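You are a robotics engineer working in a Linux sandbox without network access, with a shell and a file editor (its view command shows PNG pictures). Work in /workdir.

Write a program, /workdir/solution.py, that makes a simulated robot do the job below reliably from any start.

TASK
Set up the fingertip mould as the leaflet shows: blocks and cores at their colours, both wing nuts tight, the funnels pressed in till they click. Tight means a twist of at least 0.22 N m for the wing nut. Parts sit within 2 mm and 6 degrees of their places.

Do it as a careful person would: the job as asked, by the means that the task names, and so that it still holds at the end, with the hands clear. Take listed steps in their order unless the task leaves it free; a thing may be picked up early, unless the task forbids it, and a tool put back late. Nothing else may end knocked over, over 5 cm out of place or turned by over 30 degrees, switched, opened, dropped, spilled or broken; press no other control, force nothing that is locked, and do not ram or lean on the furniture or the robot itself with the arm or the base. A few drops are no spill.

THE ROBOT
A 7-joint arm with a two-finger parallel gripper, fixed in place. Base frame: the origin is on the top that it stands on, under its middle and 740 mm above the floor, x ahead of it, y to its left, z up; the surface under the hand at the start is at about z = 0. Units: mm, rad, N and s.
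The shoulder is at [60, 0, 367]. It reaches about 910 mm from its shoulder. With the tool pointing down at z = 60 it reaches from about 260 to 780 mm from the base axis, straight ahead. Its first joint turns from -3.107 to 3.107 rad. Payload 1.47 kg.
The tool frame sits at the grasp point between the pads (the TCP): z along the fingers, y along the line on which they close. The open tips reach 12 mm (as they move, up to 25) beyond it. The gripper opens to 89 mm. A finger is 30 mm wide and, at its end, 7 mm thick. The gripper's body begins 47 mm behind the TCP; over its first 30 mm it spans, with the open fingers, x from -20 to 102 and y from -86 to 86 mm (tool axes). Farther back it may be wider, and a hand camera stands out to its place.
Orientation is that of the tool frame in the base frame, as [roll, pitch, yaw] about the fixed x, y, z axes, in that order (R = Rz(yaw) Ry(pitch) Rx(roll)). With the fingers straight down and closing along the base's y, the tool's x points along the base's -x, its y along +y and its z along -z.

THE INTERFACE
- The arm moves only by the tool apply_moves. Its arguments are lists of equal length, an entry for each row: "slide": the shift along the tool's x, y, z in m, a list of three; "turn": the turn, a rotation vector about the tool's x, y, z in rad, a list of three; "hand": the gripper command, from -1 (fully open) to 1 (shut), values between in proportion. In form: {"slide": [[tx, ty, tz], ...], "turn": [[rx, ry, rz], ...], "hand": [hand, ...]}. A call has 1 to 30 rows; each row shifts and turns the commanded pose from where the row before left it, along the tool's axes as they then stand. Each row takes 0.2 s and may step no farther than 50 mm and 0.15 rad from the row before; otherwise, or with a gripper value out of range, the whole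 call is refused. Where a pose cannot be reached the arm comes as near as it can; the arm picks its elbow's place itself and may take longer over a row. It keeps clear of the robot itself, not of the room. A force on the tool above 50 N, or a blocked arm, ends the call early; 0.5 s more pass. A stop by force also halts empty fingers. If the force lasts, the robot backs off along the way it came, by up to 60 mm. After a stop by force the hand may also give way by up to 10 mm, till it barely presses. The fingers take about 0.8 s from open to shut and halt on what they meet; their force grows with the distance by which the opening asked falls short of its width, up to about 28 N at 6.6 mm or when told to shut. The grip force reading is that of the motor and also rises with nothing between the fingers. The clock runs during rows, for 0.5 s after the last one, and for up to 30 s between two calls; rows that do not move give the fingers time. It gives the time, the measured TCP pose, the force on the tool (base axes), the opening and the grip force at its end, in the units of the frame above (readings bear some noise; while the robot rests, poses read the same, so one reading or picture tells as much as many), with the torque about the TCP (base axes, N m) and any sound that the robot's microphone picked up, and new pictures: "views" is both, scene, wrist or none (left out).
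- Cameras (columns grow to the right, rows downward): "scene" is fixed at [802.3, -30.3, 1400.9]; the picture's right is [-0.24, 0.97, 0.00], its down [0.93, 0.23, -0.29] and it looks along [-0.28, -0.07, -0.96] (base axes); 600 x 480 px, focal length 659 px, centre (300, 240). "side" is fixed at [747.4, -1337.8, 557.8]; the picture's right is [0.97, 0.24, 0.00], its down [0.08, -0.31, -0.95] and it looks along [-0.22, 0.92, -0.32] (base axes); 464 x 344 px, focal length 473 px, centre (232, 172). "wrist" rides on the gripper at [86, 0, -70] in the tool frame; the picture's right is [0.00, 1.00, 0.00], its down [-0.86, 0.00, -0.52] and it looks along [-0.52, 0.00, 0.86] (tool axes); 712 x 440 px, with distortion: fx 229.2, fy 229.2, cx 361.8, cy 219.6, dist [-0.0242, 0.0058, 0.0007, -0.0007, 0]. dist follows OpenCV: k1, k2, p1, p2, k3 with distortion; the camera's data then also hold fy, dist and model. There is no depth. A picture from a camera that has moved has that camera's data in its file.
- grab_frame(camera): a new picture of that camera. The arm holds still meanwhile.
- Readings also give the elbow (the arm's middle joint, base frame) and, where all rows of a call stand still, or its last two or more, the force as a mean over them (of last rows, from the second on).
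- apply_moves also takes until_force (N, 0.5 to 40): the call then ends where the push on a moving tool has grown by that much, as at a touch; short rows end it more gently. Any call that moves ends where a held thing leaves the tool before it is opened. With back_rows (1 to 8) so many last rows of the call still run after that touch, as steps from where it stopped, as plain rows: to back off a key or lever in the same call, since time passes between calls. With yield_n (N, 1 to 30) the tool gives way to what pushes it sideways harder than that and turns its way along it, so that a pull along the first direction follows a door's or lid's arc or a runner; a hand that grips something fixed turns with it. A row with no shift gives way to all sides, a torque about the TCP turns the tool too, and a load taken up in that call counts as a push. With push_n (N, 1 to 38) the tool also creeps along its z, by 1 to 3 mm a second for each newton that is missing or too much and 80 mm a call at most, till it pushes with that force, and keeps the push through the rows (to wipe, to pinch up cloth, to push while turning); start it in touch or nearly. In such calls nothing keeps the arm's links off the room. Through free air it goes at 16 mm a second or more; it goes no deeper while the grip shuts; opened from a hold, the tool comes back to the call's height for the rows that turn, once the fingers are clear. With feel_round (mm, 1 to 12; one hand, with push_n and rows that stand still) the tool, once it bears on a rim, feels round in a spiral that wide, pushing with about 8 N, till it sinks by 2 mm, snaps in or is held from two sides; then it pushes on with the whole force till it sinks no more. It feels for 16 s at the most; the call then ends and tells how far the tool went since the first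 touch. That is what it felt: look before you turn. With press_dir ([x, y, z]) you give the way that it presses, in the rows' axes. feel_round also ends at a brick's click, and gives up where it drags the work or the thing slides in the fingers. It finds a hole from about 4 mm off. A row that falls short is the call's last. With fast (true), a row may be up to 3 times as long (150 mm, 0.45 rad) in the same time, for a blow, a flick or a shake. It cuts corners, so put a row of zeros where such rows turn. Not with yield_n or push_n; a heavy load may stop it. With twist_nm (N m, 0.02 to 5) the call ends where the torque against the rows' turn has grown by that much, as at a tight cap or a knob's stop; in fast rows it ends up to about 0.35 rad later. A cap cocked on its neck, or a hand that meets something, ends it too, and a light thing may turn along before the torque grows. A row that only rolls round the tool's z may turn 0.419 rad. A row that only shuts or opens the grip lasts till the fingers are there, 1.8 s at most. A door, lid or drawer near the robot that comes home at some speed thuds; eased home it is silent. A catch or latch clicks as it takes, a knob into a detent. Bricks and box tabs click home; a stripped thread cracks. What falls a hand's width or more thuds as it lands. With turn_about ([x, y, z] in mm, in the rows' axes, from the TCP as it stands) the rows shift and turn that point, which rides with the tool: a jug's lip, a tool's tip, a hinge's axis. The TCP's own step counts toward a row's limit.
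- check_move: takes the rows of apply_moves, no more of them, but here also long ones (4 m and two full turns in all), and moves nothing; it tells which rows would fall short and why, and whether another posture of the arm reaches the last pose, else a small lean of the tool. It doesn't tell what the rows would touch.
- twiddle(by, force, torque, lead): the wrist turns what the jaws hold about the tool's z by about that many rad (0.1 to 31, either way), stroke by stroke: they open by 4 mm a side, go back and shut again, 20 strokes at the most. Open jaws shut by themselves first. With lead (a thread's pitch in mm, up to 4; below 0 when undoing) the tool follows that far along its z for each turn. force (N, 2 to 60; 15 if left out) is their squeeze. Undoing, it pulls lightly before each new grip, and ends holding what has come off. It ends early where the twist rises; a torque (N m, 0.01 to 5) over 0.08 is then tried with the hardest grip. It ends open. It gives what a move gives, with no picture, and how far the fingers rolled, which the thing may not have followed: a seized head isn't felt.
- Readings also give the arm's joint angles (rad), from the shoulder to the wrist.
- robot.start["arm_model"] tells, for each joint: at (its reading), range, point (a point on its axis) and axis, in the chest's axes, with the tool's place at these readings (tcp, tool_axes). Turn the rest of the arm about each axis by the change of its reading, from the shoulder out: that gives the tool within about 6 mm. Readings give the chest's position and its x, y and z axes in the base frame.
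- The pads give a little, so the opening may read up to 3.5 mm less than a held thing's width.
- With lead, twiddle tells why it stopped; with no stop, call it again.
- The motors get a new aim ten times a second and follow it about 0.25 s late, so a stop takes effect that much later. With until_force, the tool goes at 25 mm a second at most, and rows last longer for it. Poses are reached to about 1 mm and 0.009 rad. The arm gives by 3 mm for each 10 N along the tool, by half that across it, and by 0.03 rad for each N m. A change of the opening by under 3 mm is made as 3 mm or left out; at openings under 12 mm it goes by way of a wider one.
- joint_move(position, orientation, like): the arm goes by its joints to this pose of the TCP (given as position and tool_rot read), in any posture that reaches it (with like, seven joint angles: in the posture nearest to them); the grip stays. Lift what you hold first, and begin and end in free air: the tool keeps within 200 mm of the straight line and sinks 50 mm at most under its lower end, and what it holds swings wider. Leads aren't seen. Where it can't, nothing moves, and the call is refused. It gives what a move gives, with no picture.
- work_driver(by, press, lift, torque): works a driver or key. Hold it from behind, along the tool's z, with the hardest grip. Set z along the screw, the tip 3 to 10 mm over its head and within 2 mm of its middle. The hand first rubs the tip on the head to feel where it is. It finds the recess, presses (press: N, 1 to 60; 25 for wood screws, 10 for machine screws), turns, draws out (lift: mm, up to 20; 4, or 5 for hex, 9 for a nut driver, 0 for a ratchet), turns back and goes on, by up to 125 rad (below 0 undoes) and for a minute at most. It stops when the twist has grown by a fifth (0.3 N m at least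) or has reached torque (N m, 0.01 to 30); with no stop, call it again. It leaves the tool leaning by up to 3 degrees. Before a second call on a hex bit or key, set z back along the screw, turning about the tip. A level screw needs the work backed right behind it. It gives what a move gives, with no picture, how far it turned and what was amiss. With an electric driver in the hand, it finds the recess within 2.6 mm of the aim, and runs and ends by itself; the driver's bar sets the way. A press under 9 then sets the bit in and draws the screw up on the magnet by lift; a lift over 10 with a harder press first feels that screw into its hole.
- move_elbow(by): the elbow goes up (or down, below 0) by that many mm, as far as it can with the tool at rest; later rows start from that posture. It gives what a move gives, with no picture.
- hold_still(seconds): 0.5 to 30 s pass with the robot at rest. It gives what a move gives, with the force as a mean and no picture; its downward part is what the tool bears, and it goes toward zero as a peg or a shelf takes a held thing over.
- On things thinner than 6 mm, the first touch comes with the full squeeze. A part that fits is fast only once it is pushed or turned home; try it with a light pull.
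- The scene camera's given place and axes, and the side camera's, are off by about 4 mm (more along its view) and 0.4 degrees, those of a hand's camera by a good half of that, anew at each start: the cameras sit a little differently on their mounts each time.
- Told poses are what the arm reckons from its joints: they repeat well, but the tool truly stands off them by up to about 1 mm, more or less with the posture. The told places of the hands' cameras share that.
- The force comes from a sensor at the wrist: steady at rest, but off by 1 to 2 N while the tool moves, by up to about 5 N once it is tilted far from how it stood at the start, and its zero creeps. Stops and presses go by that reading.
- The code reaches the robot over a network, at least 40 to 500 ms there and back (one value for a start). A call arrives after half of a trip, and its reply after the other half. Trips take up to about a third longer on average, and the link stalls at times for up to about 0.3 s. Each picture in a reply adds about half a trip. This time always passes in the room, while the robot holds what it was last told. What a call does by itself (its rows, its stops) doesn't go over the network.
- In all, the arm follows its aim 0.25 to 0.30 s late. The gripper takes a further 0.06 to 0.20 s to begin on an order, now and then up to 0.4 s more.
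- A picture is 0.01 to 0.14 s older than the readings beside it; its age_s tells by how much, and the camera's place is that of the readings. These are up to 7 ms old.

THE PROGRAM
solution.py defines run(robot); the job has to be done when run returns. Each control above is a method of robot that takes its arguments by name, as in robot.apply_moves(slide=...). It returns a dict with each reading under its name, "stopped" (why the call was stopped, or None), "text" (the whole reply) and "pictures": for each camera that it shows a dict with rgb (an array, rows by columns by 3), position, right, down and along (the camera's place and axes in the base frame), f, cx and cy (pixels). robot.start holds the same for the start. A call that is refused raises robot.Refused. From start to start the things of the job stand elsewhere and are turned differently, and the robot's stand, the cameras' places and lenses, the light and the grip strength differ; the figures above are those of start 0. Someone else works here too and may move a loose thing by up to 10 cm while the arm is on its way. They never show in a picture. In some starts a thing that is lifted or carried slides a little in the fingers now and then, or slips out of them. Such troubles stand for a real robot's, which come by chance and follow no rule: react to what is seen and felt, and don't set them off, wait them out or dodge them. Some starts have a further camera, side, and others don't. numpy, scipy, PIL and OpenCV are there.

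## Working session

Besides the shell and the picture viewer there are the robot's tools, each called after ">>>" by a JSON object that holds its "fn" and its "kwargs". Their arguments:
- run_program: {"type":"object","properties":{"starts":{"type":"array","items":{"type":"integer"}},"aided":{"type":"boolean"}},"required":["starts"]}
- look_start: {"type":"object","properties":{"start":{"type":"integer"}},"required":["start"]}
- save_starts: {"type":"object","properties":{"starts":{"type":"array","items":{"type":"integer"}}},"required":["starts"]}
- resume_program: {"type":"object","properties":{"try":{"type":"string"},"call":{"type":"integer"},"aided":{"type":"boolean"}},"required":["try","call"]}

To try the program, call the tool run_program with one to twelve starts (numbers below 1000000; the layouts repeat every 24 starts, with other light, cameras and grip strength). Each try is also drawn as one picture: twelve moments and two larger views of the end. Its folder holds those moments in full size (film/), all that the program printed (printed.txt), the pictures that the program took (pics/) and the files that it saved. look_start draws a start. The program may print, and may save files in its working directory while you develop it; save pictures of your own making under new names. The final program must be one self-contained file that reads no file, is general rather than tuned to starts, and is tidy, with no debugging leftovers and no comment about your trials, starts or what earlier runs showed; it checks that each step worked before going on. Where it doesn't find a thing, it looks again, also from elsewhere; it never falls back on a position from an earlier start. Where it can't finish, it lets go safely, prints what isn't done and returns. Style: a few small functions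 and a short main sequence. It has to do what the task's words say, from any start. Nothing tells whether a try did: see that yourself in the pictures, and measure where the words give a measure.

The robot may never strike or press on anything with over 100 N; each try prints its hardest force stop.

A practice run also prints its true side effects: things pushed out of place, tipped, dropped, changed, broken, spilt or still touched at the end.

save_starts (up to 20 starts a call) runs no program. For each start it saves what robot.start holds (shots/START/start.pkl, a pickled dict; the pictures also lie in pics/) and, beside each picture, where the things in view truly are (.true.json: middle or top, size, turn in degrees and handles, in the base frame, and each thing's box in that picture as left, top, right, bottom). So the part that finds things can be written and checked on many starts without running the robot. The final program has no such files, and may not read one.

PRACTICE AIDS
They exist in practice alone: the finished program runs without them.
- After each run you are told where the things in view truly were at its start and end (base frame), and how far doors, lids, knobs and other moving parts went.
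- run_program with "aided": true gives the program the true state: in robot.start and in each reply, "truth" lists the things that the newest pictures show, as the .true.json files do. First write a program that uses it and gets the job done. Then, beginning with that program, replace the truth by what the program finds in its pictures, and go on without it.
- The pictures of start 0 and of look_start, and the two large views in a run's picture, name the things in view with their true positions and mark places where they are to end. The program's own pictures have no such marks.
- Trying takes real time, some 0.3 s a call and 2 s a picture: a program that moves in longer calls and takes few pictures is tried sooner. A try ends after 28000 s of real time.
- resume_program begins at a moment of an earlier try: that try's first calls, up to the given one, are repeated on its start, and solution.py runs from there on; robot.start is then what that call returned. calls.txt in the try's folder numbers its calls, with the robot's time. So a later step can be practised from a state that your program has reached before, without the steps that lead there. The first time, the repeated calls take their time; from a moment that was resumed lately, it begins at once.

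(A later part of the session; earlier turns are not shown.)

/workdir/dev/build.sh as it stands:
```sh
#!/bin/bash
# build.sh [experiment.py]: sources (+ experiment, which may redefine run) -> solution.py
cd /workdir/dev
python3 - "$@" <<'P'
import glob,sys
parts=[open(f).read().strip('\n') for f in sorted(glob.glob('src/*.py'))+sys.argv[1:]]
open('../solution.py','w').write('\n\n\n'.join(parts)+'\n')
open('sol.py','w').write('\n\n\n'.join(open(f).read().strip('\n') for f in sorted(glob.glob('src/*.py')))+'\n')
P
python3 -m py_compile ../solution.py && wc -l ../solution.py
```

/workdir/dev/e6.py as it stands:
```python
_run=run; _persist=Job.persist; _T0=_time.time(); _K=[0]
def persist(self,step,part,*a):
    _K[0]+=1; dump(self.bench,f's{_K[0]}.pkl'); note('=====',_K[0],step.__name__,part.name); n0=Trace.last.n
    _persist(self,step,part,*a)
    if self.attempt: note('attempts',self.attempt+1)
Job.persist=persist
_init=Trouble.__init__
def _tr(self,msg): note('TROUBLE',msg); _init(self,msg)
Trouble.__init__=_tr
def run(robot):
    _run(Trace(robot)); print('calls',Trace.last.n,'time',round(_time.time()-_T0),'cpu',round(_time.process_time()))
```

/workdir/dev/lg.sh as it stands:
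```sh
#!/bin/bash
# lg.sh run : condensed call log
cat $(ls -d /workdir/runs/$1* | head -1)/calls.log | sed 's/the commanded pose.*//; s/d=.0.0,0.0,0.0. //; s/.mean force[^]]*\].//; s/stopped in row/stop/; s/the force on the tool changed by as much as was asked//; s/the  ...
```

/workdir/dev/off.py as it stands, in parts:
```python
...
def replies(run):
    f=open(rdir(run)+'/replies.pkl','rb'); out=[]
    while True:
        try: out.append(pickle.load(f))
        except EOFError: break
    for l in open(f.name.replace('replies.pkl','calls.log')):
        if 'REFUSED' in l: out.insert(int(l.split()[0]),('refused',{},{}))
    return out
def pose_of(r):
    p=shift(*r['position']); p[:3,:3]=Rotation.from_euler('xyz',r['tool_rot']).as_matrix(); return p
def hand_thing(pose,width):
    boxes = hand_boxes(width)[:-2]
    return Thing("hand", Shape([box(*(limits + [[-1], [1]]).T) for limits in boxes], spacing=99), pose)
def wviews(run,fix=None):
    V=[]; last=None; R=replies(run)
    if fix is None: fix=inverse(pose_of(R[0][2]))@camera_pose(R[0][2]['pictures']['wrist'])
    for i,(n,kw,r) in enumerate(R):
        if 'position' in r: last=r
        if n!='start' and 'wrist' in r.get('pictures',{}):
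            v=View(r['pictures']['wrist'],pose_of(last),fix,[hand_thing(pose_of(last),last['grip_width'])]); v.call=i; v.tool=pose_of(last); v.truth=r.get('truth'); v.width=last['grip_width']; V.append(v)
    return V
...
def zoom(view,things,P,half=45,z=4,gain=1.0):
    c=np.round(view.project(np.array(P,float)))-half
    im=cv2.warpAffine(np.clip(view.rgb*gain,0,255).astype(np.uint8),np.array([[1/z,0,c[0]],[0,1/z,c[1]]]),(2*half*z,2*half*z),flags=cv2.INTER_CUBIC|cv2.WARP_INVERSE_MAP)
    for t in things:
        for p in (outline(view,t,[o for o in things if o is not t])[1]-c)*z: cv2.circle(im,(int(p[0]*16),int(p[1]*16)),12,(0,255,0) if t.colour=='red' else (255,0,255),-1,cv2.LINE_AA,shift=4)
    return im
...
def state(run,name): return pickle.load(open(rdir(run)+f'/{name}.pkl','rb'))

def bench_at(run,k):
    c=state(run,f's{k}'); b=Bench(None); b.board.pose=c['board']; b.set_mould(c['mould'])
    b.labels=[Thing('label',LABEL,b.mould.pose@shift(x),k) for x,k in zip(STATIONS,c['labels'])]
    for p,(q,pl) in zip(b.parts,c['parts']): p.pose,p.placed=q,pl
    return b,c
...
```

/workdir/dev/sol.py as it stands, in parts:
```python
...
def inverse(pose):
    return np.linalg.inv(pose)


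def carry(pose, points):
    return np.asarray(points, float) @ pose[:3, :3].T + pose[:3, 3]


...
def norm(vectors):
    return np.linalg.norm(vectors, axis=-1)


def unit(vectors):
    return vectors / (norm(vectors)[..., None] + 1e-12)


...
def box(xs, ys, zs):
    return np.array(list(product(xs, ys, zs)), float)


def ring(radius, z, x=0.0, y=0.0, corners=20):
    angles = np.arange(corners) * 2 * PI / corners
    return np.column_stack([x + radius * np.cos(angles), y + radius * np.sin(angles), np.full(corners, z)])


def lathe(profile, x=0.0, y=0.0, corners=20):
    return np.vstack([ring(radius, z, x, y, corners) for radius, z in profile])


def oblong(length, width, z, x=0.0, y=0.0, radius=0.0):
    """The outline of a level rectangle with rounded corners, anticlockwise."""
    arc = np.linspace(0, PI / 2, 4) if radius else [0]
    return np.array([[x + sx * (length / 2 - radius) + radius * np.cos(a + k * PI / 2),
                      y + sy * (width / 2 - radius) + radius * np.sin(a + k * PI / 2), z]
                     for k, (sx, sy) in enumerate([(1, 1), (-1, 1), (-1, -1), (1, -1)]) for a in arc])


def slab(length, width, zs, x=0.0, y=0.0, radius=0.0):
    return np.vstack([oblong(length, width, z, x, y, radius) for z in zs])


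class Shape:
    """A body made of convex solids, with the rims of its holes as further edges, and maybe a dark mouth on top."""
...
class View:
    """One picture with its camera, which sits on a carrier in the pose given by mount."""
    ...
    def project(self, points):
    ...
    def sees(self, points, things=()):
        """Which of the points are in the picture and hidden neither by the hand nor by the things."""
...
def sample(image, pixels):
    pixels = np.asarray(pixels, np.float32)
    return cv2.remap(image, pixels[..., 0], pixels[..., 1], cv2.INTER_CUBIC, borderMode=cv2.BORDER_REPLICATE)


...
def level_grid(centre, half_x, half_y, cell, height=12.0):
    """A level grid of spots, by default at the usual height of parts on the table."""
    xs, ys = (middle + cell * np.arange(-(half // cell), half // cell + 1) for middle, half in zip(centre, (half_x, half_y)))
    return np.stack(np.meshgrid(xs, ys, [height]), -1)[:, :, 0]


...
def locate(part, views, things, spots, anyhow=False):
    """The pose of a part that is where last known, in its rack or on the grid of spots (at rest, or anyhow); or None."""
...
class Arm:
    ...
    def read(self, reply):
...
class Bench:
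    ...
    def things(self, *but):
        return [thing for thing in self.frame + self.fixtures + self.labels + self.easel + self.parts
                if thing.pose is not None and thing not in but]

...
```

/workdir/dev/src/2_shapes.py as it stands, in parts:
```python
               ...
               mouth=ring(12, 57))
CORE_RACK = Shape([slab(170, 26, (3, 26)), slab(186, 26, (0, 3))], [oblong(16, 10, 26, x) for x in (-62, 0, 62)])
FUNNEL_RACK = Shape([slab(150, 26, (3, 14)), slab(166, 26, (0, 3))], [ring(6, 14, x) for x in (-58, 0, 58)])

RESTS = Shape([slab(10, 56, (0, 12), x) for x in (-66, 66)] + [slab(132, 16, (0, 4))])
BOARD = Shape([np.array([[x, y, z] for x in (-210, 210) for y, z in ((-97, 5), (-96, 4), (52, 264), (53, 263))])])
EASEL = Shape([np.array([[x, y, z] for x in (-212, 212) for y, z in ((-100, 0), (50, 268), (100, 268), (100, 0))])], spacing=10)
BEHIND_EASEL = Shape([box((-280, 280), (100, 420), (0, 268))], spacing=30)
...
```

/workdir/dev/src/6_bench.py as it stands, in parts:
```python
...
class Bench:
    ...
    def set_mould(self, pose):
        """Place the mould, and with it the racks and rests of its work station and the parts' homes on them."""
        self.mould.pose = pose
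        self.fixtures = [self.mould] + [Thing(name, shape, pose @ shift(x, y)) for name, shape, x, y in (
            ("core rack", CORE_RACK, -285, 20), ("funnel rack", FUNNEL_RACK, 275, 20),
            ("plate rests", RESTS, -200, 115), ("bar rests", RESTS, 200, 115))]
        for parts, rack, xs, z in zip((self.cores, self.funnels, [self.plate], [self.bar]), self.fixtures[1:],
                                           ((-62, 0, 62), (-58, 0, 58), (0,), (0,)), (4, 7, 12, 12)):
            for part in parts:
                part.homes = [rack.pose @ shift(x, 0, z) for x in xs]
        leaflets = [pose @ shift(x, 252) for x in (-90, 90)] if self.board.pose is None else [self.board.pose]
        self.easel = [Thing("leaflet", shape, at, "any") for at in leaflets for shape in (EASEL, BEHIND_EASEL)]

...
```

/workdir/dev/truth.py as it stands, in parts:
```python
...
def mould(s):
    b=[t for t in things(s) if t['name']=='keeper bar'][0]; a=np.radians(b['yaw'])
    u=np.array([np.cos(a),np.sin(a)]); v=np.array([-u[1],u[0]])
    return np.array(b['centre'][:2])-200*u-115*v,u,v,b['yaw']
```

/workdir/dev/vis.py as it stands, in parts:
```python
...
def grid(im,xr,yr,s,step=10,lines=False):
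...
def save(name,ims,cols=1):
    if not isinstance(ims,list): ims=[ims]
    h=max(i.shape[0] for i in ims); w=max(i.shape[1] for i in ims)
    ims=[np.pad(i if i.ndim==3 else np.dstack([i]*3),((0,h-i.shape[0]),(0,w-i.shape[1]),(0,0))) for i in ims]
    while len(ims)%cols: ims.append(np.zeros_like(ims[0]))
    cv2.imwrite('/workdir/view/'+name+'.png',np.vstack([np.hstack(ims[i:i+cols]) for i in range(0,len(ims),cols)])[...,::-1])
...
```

```bash
cd /workdir/dev; for s in 0 1 2 4 9 12 16 20; do echo "== $s: $(grep -c feel_round ../runs/032_start$s/calls.log) feel;" $(grep "TROUBLE" ../runs/032_start$s/calls.log | sort | uniq -c | sed 's/# TROUBLE//'); done; grep -h -B3 feel_round ../runs/032_start*/calls.log | grep "feel_round" | sed 's/.*\] \[\(.mean[^]]*\]\)//' | cut -c1-260
```

```text
== 0: 5 feel; 7 it was not found
== 1: 2 feel; 1 gave up on the wing nut
== 2: 2 feel; 1 gave up on the funnel 12 the fingers met something beside it
== 4: 4 feel; 1 gave up on the wing nut 1 it did not go in 2 the part slipped out of the fingers 1 there is no free way for the arm
== 9: 3 feel; 1 gave up on the wing nut 1 the part slipped out of the fingers
== 12: 8 feel;
== 16: 1 feel; 1 gave up on the wing nut 2 the fingers missed it
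== 20: 2 feel; 1 gave up on the wing nut
165 apply push_n=9 feel_round=3 press_dir=[-0.0,0.0,1.0] n=3 d=[0.0,0.0,0.0] h=1.0 -> [510.0,-82.9,78.0] [-1.3,-1.5,9.3] [0.11,0.05,0.02] 29.9 ['mean force: [-0.76, -1.32, 6.56]', 'the tool went since the first touch: [-1.0, 0.3, 0.0]']
189 apply push_n=9 feel_round=3 press_dir=[-0.0,0.0,1.0] n=3 d=[0.0,0.0,0.0] h=1.0 -> [546.3,-120.0,98.5] [-0.1,0.3,-0.2] [-0.03,-0.02,0.0] 17.9 ['mean force: [-2.43, -1.12, 7.07]', 'the tool went since the first touch: [-5.2, 4.5, -11.2]', 'stopped in row 3: 
455 apply push_n=9 feel_round=3 press_dir=[-0.8,-0.0,0.6] n=3 d=[0.0,0.0,0.0] h=1.0 -> [546.2,-118.1,97.5] [-0.3,1.0,5.9] [0.09,-0.2,0.24] 17.9 ['mean force: [-2.11, -0.69, 7.65]', 'the tool went since the first touch: [0.2, -0.5, -0.4]']
542 apply push_n=9 feel_round=3 press_dir=[-0.87,0.0,0.5] n=3 d=[0.0,0.0,0.0] h=1.0 -> [533.5,-106.1,77.5] [-9.9,-1.6,9.1] [-0.02,-0.07,0.0] 17.9 ['mean force: [-3.34, -0.46, 7.38]', 'the tool went since the first touch: [-0.6, -0.1, -0.2]']
926 apply push_n=9 feel_round=3 press_dir=[-0.0,-0.0,1.0] n=3 d=[0.0,0.0,0.0] h=1.0 -> [569.5,-109.6,100.6] [0.6,2.7,6.4] [0.1,-0.09,0.04] 26.8 ['mean force: [-0.65, 0.11, 7.77]', 'the tool went since the first touch: [-0.3, -0.1, -5.2]']
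144 apply push_n=9 feel_round=3 press_dir=[0.08,0.0,1.0] n=3 d=[0.0,0.0,0.0] h=1.0 -> [293.7,-339.1,79.4] [0.9,-0.1,1.1] [0.04,0.0,0.0] 30.0 ['mean force: [-0.08, 0.57, 6.97]', 'the tool went since the first touch: [-2.4, 1.9, -28.9]', 'stopped in row 3: it sa
168 apply push_n=9 feel_round=3 press_dir=[-0.26,-0.01,0.96] n=3 d=[0.0,0.0,0.0] h=1.0 -> [299.4,-278.2,79.6] [-0.4,-0.8,1.6] [-0.01,-0.01,0.01] 30.9 ['mean force: [0.28, -0.01, 6.57]', 'the tool went since the first touch: [-0.8, 2.7, -23.4]', 'stopped in row
93 apply push_n=9 feel_round=3 press_dir=[0.33,0.0,0.94] n=3 d=[0.0,0.0,0.0] h=1.0 -> [307.5,26.1,61.2] [7.6,-2.8,4.1] [-0.35,-0.34,0.08] 49.9 ['mean force: [-0.11, 1.57, 6.1]', 'the tool went since the first touch: [-2.2, -0.4, -0.7]']
100 apply push_n=9 feel_round=3 press_dir=[0.33,0.0,0.94] n=3 d=[0.0,0.0,0.0] h=1.0 -> [309.0,30.3,57.1] [-0.5,0.5,-0.4] [-0.09,-0.16,0.04] 49.9 ['mean force: [-0.63, 1.27, 5.71]', 'the tool went since the first touch: [-0.9, 3.9, -4.1]', 'stopped in row 3: it
175 apply push_n=9 feel_round=3 press_dir=[0.26,-0.0,0.97] n=3 d=[0.0,0.0,0.0] h=1.0 -> [304.7,140.9,79.8] [0.2,-0.5,0.5] [0.03,0.11,0.0] 30.0 ['mean force: [-0.25, -1.21, 5.16]', 'the tool went since the first touch: [-2.2, 0.9, -0.2]', 'stopped in row 3: it 
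200 apply push_n=9 feel_round=3 press_dir=[0.13,-0.0,0.99] n=3 d=[0.0,0.0,0.0] h=1.0 -> [302.9,80.0,79.3] [0.8,-0.2,-0.5] [0.04,0.13,-0.01] 30.0 ['mean force: [-0.35, -0.17, 3.18]', 'the tool went since the first touch: [-0.2, -0.4, -29.5]', 'stopped in row 3:
272 apply push_n=9 feel_round=3 press_dir=[-0.82,0.0,0.57] n=3 d=[0.0,0.0,0.0] h=1.0 -> [302.3,209.8,95.7] [-1.7,0.2,-1.7] [-0.33,-0.03,0.3] 39.1 ['mean force: [-2.35, 0.52, 3.84]', 'the tool went since the first touch: [0.4, -2.2, -7.5]', 'stopped in row 3: i
508 apply push_n=9 feel_round=3 press_dir=[0.87,0.0,0.5] n=3 d=[0.0,0.0,0.0] h=1.0 -> [314.7,157.1,101.2] [-3.3,-0.3,-1.3] [-0.26,-0.35,0.36] 26.8 ['mean force: [-4.34, -0.28, 3.64]', 'the tool went since the first touch: [-0.2, 0.7, -5.1]', 'stopped in row 3:
581 apply push_n=9 feel_round=3 press_dir=[0.87,-0.0,0.5] n=3 d=[0.0,0.0,0.0] h=1.0 -> [334.8,63.8,102.7] [2.1,-0.7,2.9] [-0.01,0.07,0.15] 26.8 ['mean force: [1.43, -1.62, 7.62]', 'the tool went since the first touch: [1.1, 0.9, -5.6]', 'stopped in row 3: it s
605 apply push_n=9 feel_round=3 press_dir=[0.13,-0.0,0.99] n=3 d=[0.0,0.0,0.0] h=1.0 -> [325.0,80.8,102.1] [0.5,-0.9,0.7] [0.12,0.11,-0.01] 26.8 ['mean force: [-0.23, -0.55, 6.0]', 'the tool went since the first touch: [-0.3, 0.4, 0.3]', 'stopped in row 3: it 
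144 apply push_n=9 feel_round=3 press_dir=[-0.0,0.0,1.0] n=3 d=[0.0,0.0,0.0] h=1.0 -> [466.7,-39.8,78.2] [-1.8,1.4,10.9] [0.17,0.02,0.01] 30.0 ['mean force: [-1.11, 0.35, 7.34]', 'the tool went since the first touch: [-1.4, 1.5, -0.1]']
141 apply push_n=9 feel_round=3 press_dir=[0.02,0.0,1.0] n=3 d=[0.0,0.0,0.0] h=1.0 -> [468.4,-111.6,82.6] [6.8,8.9,4.5] [0.25,-0.11,-0.1] 30.0 ['mean force: [0.39, 1.28, 6.53]', 'the tool went since the first touch: [-0.7, -0.1, 0.0]']
166 apply push_n=9 feel_round=3 press_dir=[-0.0,-0.0,1.0] n=3 d=[0.0,0.0,0.0] h=1.0 -> [510.8,-153.7,77.4] [0.6,0.5,0.4] [0.01,-0.02,-0.01] 30.0 ['mean force: [-2.11, 0.57, 6.48]', 'the tool went since the first touch: [-1.1, 0.5, -1.0]', 'stopped in row 3: it
164 apply push_n=9 feel_round=3 press_dir=[0.14,0.02,0.99] n=3 d=[0.0,0.0,0.0] h=1.0 -> [303.5,81.7,99.4] [0.7,-0.9,-1.3] [0.11,-0.05,-0.05] 30.8 ['mean force: [-0.66, -1.06, 7.3]', 'the tool went since the first touch: [-1.1, 2.0, -9.9]', 'stopped in row 3: i
191 apply push_n=9 feel_round=3 press_dir=[0.71,-0.0,0.71] n=3 d=[0.0,0.0,0.0] h=1.0 -> [322.5,20.9,80.4] [0.4,-0.5,2.8] [0.0,-0.1,0.04] 30.0 ['mean force: [-0.28, -0.09, 7.62]', 'the tool went since the first touch: [-0.2, 0.7, 0.3]', 'stopped in row 3: it sa
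80 apply push_n=9 feel_round=3 press_dir=[-0.39,-0.0,0.92] n=3 d=[0.0,0.0,0.0] h=1.0 -> [484.5,-216.5,69.8] [7.3,-0.7,7.3] [0.04,0.12,0.08] 49.9 ['mean force: [0.24, -1.08, 7.22]', 'the tool went since the first touch: [-0.9, 0.1, 0.4]']
86 apply push_n=9 feel_round=3 press_dir=[-0.36,-0.01,0.93] n=3 d=[0.0,0.0,0.0] h=1.0 -> [482.8,-215.7,71.3] [0.6,0.9,-0.3] [-0.02,0.07,0.02] 49.9 ['mean force: [-2.09, 2.46, 7.16]', 'the tool went since the first touch: [-1.7, 0.5, 1.5]', 'stopped in row 3: i
92 apply push_n=9 feel_round=3 press_dir=[-0.36,-0.01,0.93] n=3 d=[0.0,0.0,0.0] h=1.0 -> [482.2,-212.2,71.9] [0.2,-0.2,-0.1] [0.0,0.04,0.02] 49.9 ['mean force: [-1.31, 0.77, 7.14]', 'the tool went since the first touch: [-2.6, 3.9, 2.2]', 'stopped in row 3: it
192 apply push_n=9 feel_round=3 press_dir=[0.01,-0.0,1.0] n=3 d=[0.0,0.0,0.0] h=1.0 -> [520.9,-243.0,81.3] [-0.2,0.9,1.0] [-0.12,-0.03,0.0] 30.0 ['mean force: [-1.2, 0.83, 4.65]', 'the tool went since the first touch: [-0.8, 0.2, -29.1]', 'stops so far: 1, the
137 apply push_n=9 feel_round=3 press_dir=[0.0,-0.0,1.0] n=3 d=[0.0,0.0,0.0] h=1.0 -> [302.8,138.9,78.1] [-2.4,0.2,4.3] [-0.06,-0.01,-0.02] 29.9 ['mean force: [-1.6, 0.34, 5.85]', 'the tool went since the first touch: [-0.5, -1.1, -29.7]', 'stopped in row 3: i
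161 apply push_n=9 feel_round=3 press_dir=[0.13,-0.0,0.99] n=3 d=[0.0,0.0,0.0] h=1.0 -> [302.8,80.7,79.3] [-0.2,-1.6,9.0] [0.07,-0.08,0.05] 29.9 ['mean force: [-1.39, -0.21, 6.86]', 'the tool went since the first touch: [-1.0, 0.8, 0.0]']
184 apply push_n=9 feel_round=3 press_dir=[0.13,0.0,0.99] n=3 d=[0.0,0.0,0.0] h=1.0 -> [303.8,21.0,80.0] [-0.8,-0.1,0.1] [0.02,-0.15,0.0] 29.9 ['mean force: [-1.43, -0.31, 3.84]', 'the tool went since the first touch: [-0.3, 0.3, -28.9]', 'stopped in row 3: it
```

```bash
cd /workdir/dev; sed -i "s#| cut -c1-190#| sed \"s/'stops so far[^']*',\\\\? \\\\?//\" | cut -c1-190#" lg.sh; ./lg.sh 032_start4 | sed -n '/===== 4/,/===== 5/p' | grep -v "^[0-9]* joint" | cut -c1-130 | tail -22; cat > t9.py <<'E'
from off import *
run='032_start2'
b,c=bench_at(run,19); V=wviews(run,c['fix'])
W=[v for v in V if v.call>c['call']][:3]
p=b.funnels[2]
p.pose=locate(p,W[:2],b.things(p),level_grid(p.middle,200,200,4))
vis.save('a',[zoom(v,[p,b.fixtures[4]],p.middle,100,3) for v in W],3)
E
python3 t9.py
```

```text
  # fit core plate 0.97 [0.59 0.04 0.  ] [ 0.14 -0.09  0.04]
157 n=1 d=[0.4,-0.4,20] h=-0.57 -> [531.1,-424.3,63.4] [-0.2,0.2,-0.3] [-0.02,-0.06,0.01] 70.0 
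158 until_force=6 n=6 d=[0,0,40] h=-0.57 -> [531.6,-425,24] [0.1,0.5,-0.1] [-0.06,-0.01,0] 70.0 
159 n=1 h=1.0 -> [531.2,-424.9,24] [0.3,0.2,1.3] [0.22,0.14,0] 53.5 []
160 n=1 h=1.0 -> [531.2,-425,23.9] [0.8,0.1,0.8] [-0.16,-0.07,0] 53.5 []
  # fit load 0.78 [ 0.35  0.02 -0.04] [ 0.03 -0.38  0.1 ]
  # fit load 0.79 [ 0.36  0.04 -0.05] [ 0.2  -0.39  0.11]
161 until_force=20 n=5 d=[0,0,-45] h=1.0 -> [531.5,-424.6,68.9] [0.4,0.3,-2.4] [-0.03,0.04,0] 53.5 
165 n=1 h=1.0 -> [471,-202.1,115.7] [0.1,0.9,-2.9] [-0.13,-0.01,0.01] 53.5 []
  # fit load 0.74 [-0.04 -0.02  0.01] [ 0.   -0.01  0.  ]
  # fit load 0.75 [-0.06 -0.05 -0.01] [-0.05 -0.06  0.02]
  # fit mould 0.08 [ 0.53  0.06 -0.02] [ 0.    0.   -0.03]
166 n=1 d=[0,0,8] h=1.0 -> [471,-202.3,108.1] [0.2,0.1,-2.7] [-0.02,0.02,0.01] 53.5 
167 until_force=10.0 n=1 d=[0,0,5] h=1.0 -> [471,-202.2,102.7] [-0.1,0.7,-2.4] [-0.09,-0.03,0.01] 53.5 
168 until_force=6.0 n=6 d=[0,0,8] h=1.0 -> [471.1,-202.5,95.2] [0.2,0.2,-2.3] [-0.01,0.01,0.01] 53.5 
169 until_force=12.0 n=6 d=[0,0,35] h=1.0 -> [471.4,-202.2,60] [0.2,0.1,-2] [-0.02,0.03,0.03] 53.5 
170 until_force=8.0 n=5 d=[0,0,6.5] h=1.0 -> [471.2,-202.9,56] [0.8,0.5,-2.8] [-0.04,0.07,-0.02] 53.5 ['stop 5: the force on the t
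171 n=1 h=-0.44 -> [471.3,-202.9,56.1] [0.3,0.1,0.2] [-0.01,0.01,0] 64.0 [, ]
172 n=5 d=[0,0,-60] h=-0.44 -> [470.9,-202.8,116.1] [-0.2,0,0.1] [0.01,-0.06,0] 64.0 []
173 n=1 h=-0.44 -> [471.3,-202.9,116] [-0.2,0.6,0.2] [-0.08,-0.06,-0.01] 64.0 [, ]
  # fit core plate 0.79 [-0.42 -0.28  0.1 ] [ 0.06 -0.08  0.08]
  # ===== 5 put red core
```

View /workdir/view/a.png

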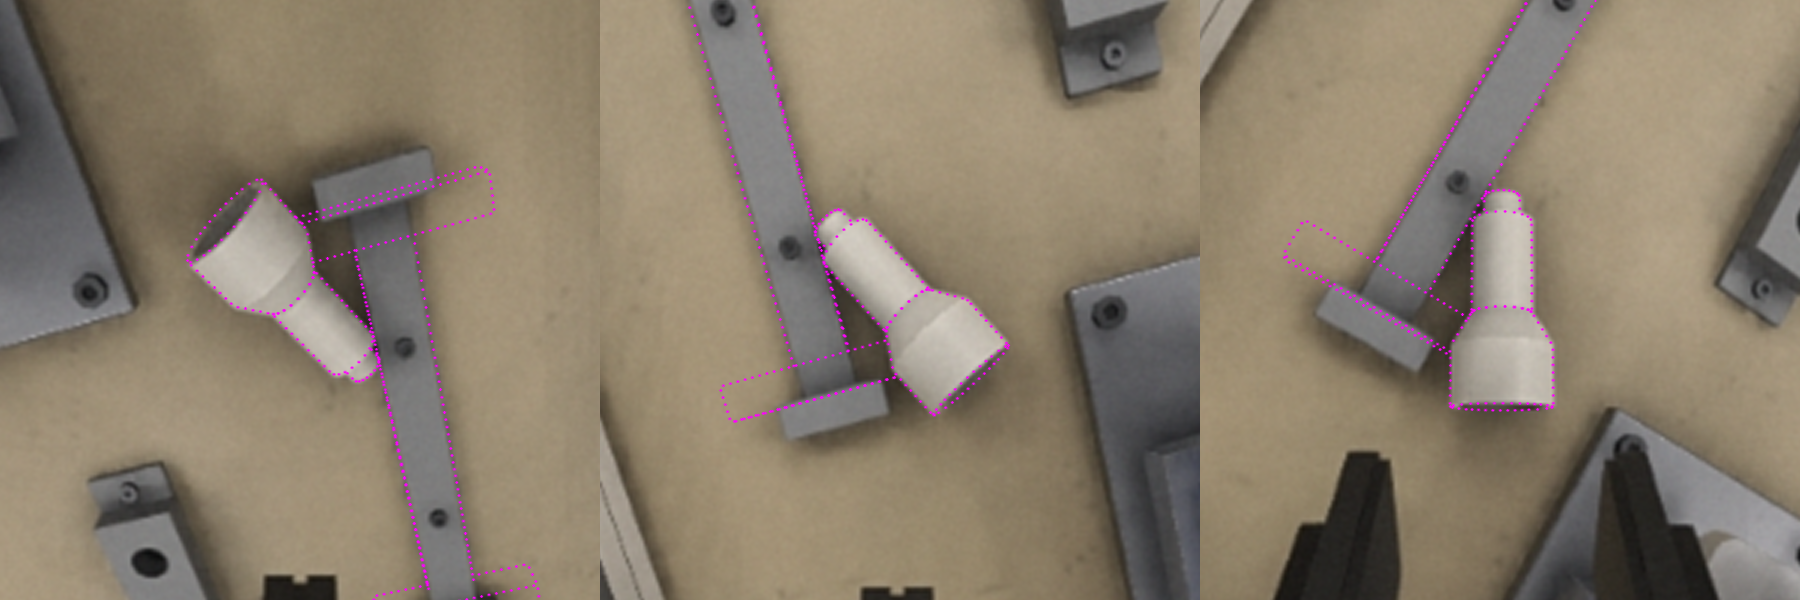

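```bash
cd /workdir/dev; cat > t9.py <<'E'
from off import *
def rect(v,M,c,hx,hy,z,s=4):
    xs=np.arange(c[0]-hx,c[0]+hx,1/s); ys=np.arange(c[1]+hy,c[1]-hy,-1/s)
    P=carry(M,np.stack(np.meshgrid(xs,ys,[z]),-1)[:,:,0]); im=np.clip(sample(v.rgb,v.project(P))*1.2,0,255).astype(np.uint8)
    return vis.grid(im,(c[0]-hx,c[0]+hx),(c[1]-hy,c[1]+hy),s,20)
ims=[]
for run,k in (('032_start2',19),('032_start12',20),('032_start0',20)):
  b,c=bench_at(run,k); V=wviews(run,c['fix']); M=b.mould.pose; c8=state(run,'s9')['call']
  for cx in (-200,200):
    P=carry(M,[cx,115,6]); 
    W=sorted([v for v in V if v.call>c8 and v.sees(carry(M,box((cx-85,cx+85),(90,140),[6]))).all() and not v.truth is None],key=lambda v:norm(v.eye-P)+1.5*norm((v.eye-P)[:2]))
    if W: ims.append(rect(W[0],M,(cx,115),100,45,12)); print(run,cx,W[0].call,carry(inverse(M),W[0].eye))
vis.save('a',ims,2)
E
python3 t9.py
```

```text
bash:  7250 Killed                     python3 t9.py
```

View /workdir/view/a.png

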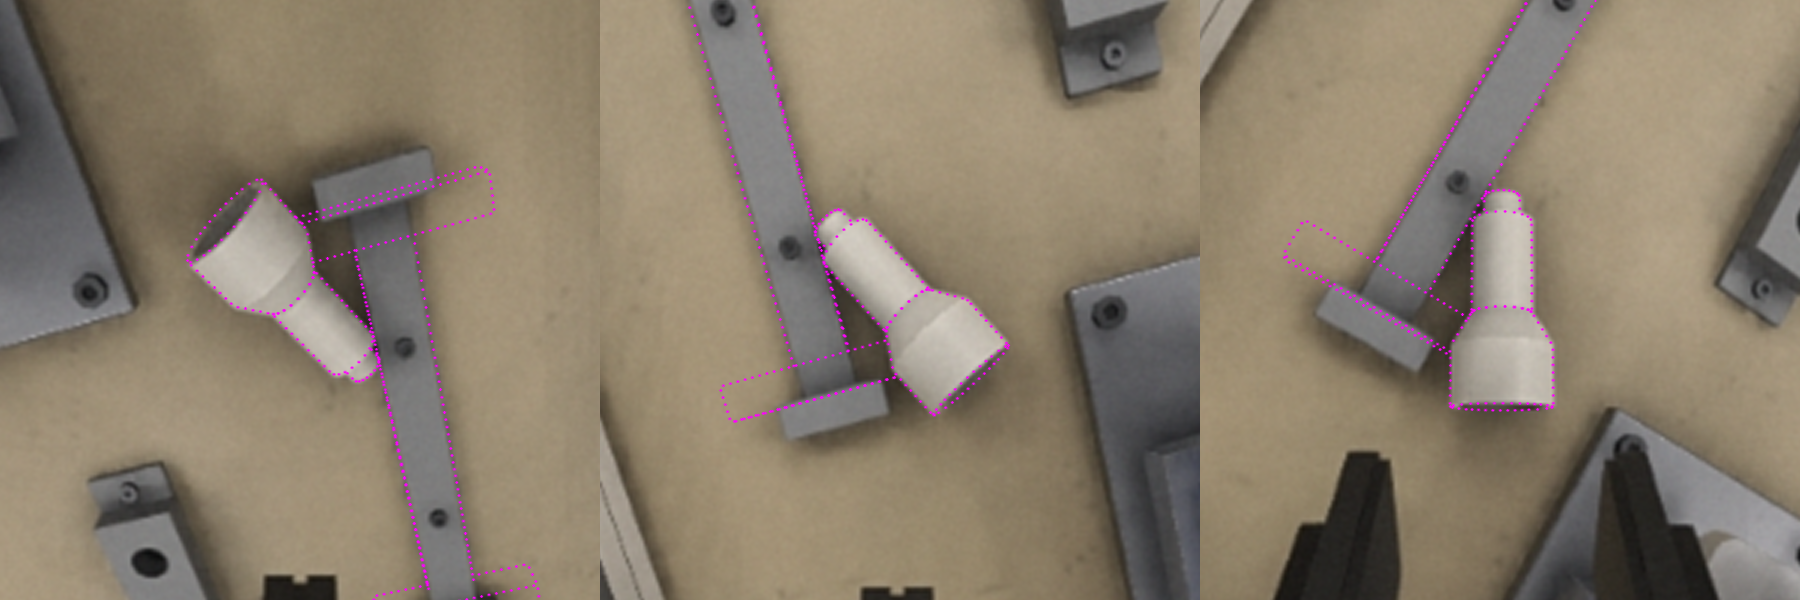

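```bash
cd /workdir/dev; free -g | head -2; python3 - <<'E'
s=open('off.py').read()
s+='''
class Lazy(View):
    "view whose masks are made on demand"
    def __init__(self,picture,carrier,mount,width):
        self.pic,self.carrier,self.mount,self.width=picture,carrier,mount,width
        self.focal = np.array([picture["f"], picture.get("fy", picture["f"])]); self.centre = np.array([picture["cx"], picture["cy"]]) - 0.5
        self.distortion = np.asarray(picture.get("dist", np.zeros(5)), float); self.size=np.array(picture['rgb'].shape[1::-1]); self.hand=[]
    def full(self):
        v=View(self.pic,self.carrier,self.mount,[hand_thing(self.carrier,self.width)]); v.call,v.truth,v.tool,v.width=self.call,self.truth,self.carrier,self.width; return v
def lviews(run,fix):
    V=[]
    for i,(n,kw,r) in enumerate(replies(run)):
        if n!='start' and 'wrist' in r.get('pictures',{}):
            v=Lazy(r['pictures']['wrist'],pose_of(r),fix,r['grip_width']); v.call=i; v.truth=r.get('truth'); V.append(v)
    return V
'''
open('off.py','w').write(s)
E
cat > t9.py <<'E'
from off import *
def rect(v,M,c,hx,hy,z,s=4):
    xs=np.arange(c[0]-hx,c[0]+hx,1/s); ys=np.arange(c[1]+hy,c[1]-hy,-1/s)
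    P=carry(M,np.stack(np.meshgrid(xs,ys,[z]),-1)[:,:,0]); im=np.clip(sample(v.rgb,v.project(P))*1.2,0,255).astype(np.uint8)
    return vis.grid(im,(c[0]-hx,c[0]+hx),(c[1]-hy,c[1]+hy),s,20)
ims=[]
for run,k in (('032_start2',19),('032_start12',20)):
  b,c=bench_at(run,k); V=lviews(run,c['fix']); M=b.mould.pose; c8=state(run,'s9')['call']
  for cx in (-200,200):
    P=carry(M,[cx,115,6]); 
    W=sorted([v for v in V if v.call>c8 and v.sees(carry(M,box((cx-85,cx+85),(90,140),[6]))).all() and not v.truth is None],key=lambda v:norm(v.eye-P)+1.5*norm((v.eye-P)[:2]))
    if W: ims.append(rect(W[0].full(),M,(cx,115),100,45,12)); print(run,cx,W[0].call,carry(inverse(M),W[0].eye))
vis.save('a',ims,2)
E
python3 t9.py
```

```text
               total        used        free      shared  buff/cache   available
Mem:               3           0           3           0           0           3
032_start2 -200 236 [-71.941 -27.407 232.915]
032_start2 200 633 [164.055  75.323 202.868]
032_start12 -200 518 [-82.963  14.38  249.008]
032_start12 200 625 [252.42   71.828 198.92 ]
```

View /workdir/view/a.png

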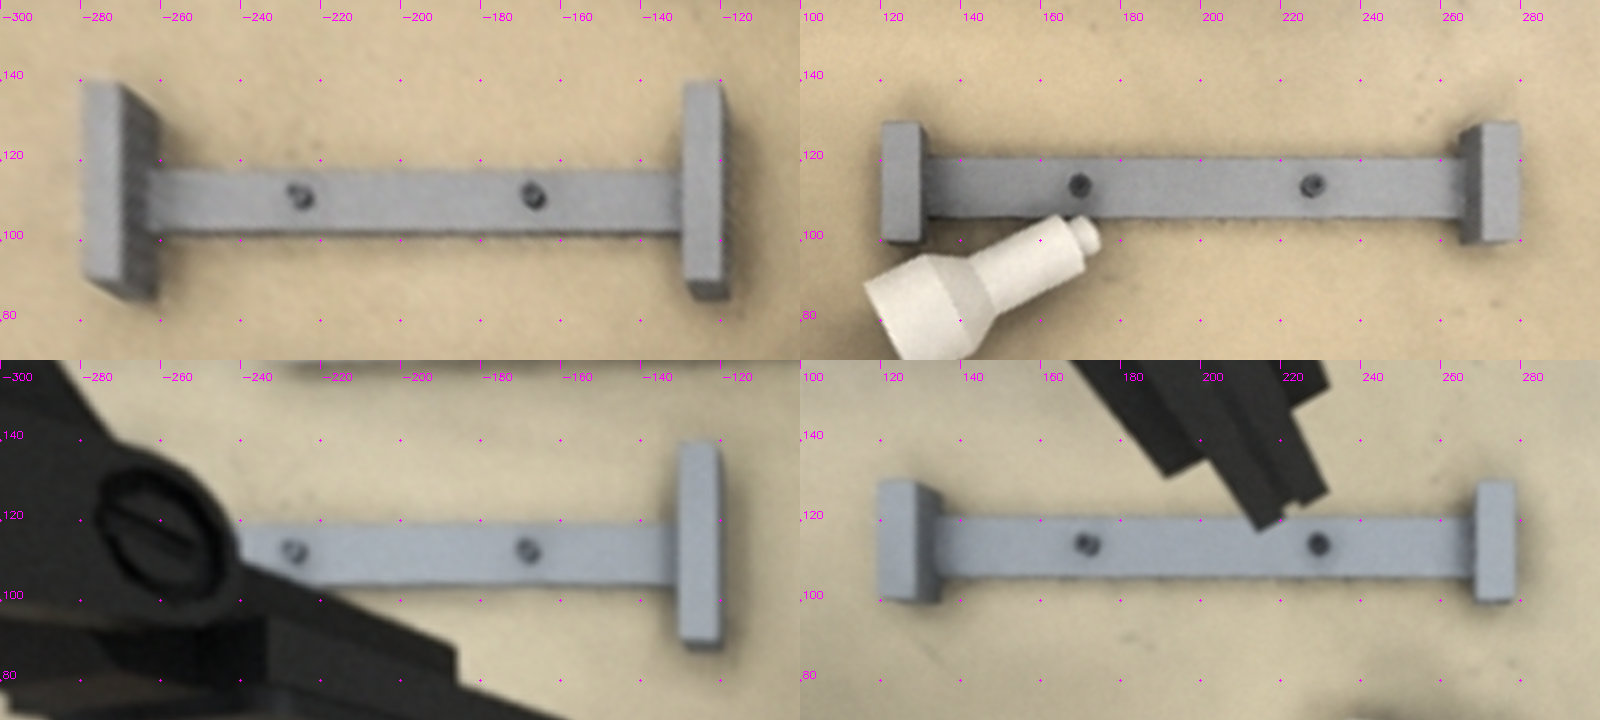

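```bash
cd /workdir/dev; python3 - <<'E'
s=open('src/2_shapes.py').read()
s=s.replace('''
RESTS = Shape([slab(10, 56, (0, 12), x) for x in (-66, 66)] + [slab(132, 16, (0, 4))])
''','''PLATE_RESTS, BAR_RESTS = (Shape([slab(10, width, (0, 12), x) for x in (-75, 75)] + [slab(140, 16, (0, 3))]
                                + [lathe([(3, 3), (3, 5.5)], x, 0, 8) for x in (-30, 30)]) for width in (50, 30))

''')
open('src/2_shapes.py','w').write(s)
s=open('src/6_bench.py').read()
s=s.replace('("plate rests", RESTS, -200, 115), ("bar rests", RESTS, 200, 115)','("plate rests", PLATE_RESTS, -200, 115), ("bar rests", BAR_RESTS, 200, 115)')
open('src/6_bench.py','w').write(s)
E
./build.sh trace.py e6.py; cat > t9.py <<'E'
from off import *
ims=[]
run,k='032_start2',19
b,c=bench_at(run,k); V=lviews(run,c['fix']); M=b.mould.pose; c8=state(run,'s8')['call']
for P in ([130,35,8],[200,20,3],[-197,20,3],[170,115,4]):
    P=carry(M,P)
    for want in (0.62,):
        W=sorted([v for v in V if v.sees(P[None]+ring(20,0,corners=4),[hand_thing(v.carrier,v.width)]+b.things()[:4]+b.easel).all() and norm(v.eye-P)<230],key=lambda v:norm(v.eye-P)+600*abs(unit(v.eye-P)[2]-want))
        v=W[0].full(); ims.append(zoom(v,b.fixtures,P,50,4,1.3))
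vis.save('a',ims,4)
E
python3 t9.py
```

```text
1702 ../solution.py
```

View /workdir/view/a.png

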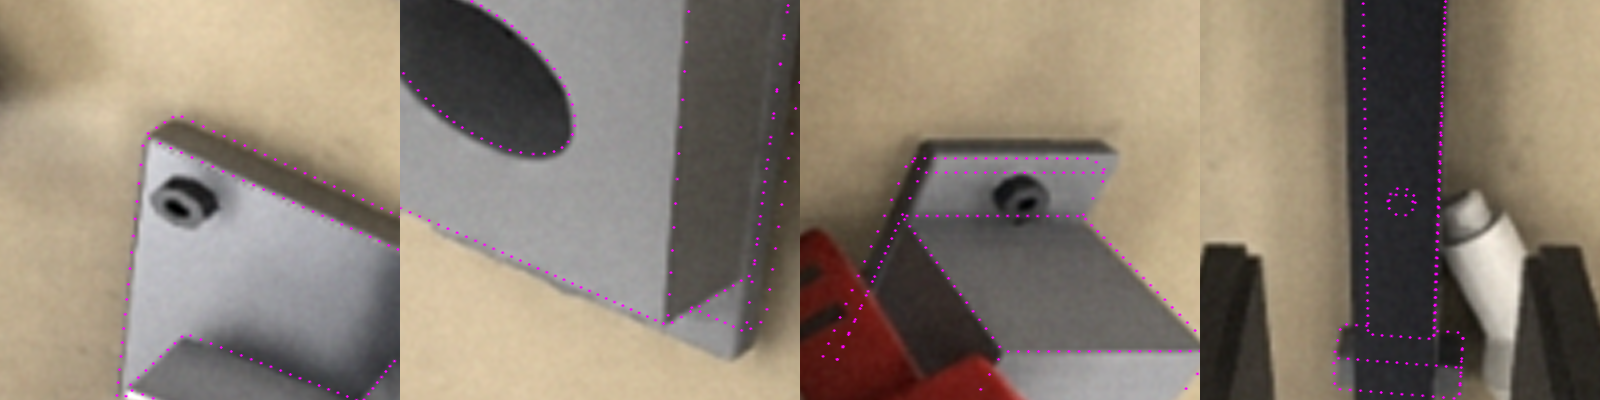

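```bash
cd /workdir/dev; python3 - <<'E'
s=open('src/2_shapes.py').read()
old=s[s.index('CORE_RACK = '):s.index('BOARD = ')]
new='''

def bolts(radius, zs, xs, ys=(0,)):
    return [lathe([(radius, z) for z in zs], x, y, 8) for x, y in product(xs, ys)]


MOULD_BOLTS = Shape(bolts(4.3, (8, 12), (-131, 131), (-36, 36)))
CORE_RACK = Shape([slab(170, 26, (3, 26)), slab(194, 26, (0, 3))] + bolts(3.3, (3, 6), (-91, 91)),
                  [oblong(16, 10, 26, x) for x in (-62, 0, 62)])
FUNNEL_RACK = Shape([slab(150, 26, (3, 14)), slab(174, 26, (0, 3))] + bolts(3.3, (3, 6), (-81, 81)),
                    [ring(6, 14, x) for x in (-58, 0, 58)])
PLATE_RESTS, BAR_RESTS = (Shape([slab(10, width, (0, 12), x) for x in (-75, 75)] + [slab(140, 16, (0, 3))]
                                + bolts(3.3, (3, 6), (-30, 30))) for width in (50, 30))
'''
s=s.replace(old,new)
open('src/2_shapes.py','w').write(s)
s=open('src/6_bench.py').read()
s=s.replace('("bar rests", BAR_RESTS, 200, 115))]','("bar rests", BAR_RESTS, 200, 115), ("bolts", MOULD_BOLTS, 0, 0))]')
s=s.replace('''self.fixtures[1:],
                                           ((-62''','''self.fixtures[1:],
                                      ((-62''')
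open('src/6_bench.py','w').write(s)
E
./build.sh trace.py e6.py; python3 t9.py
```

```text
1710 ../solution.py
```

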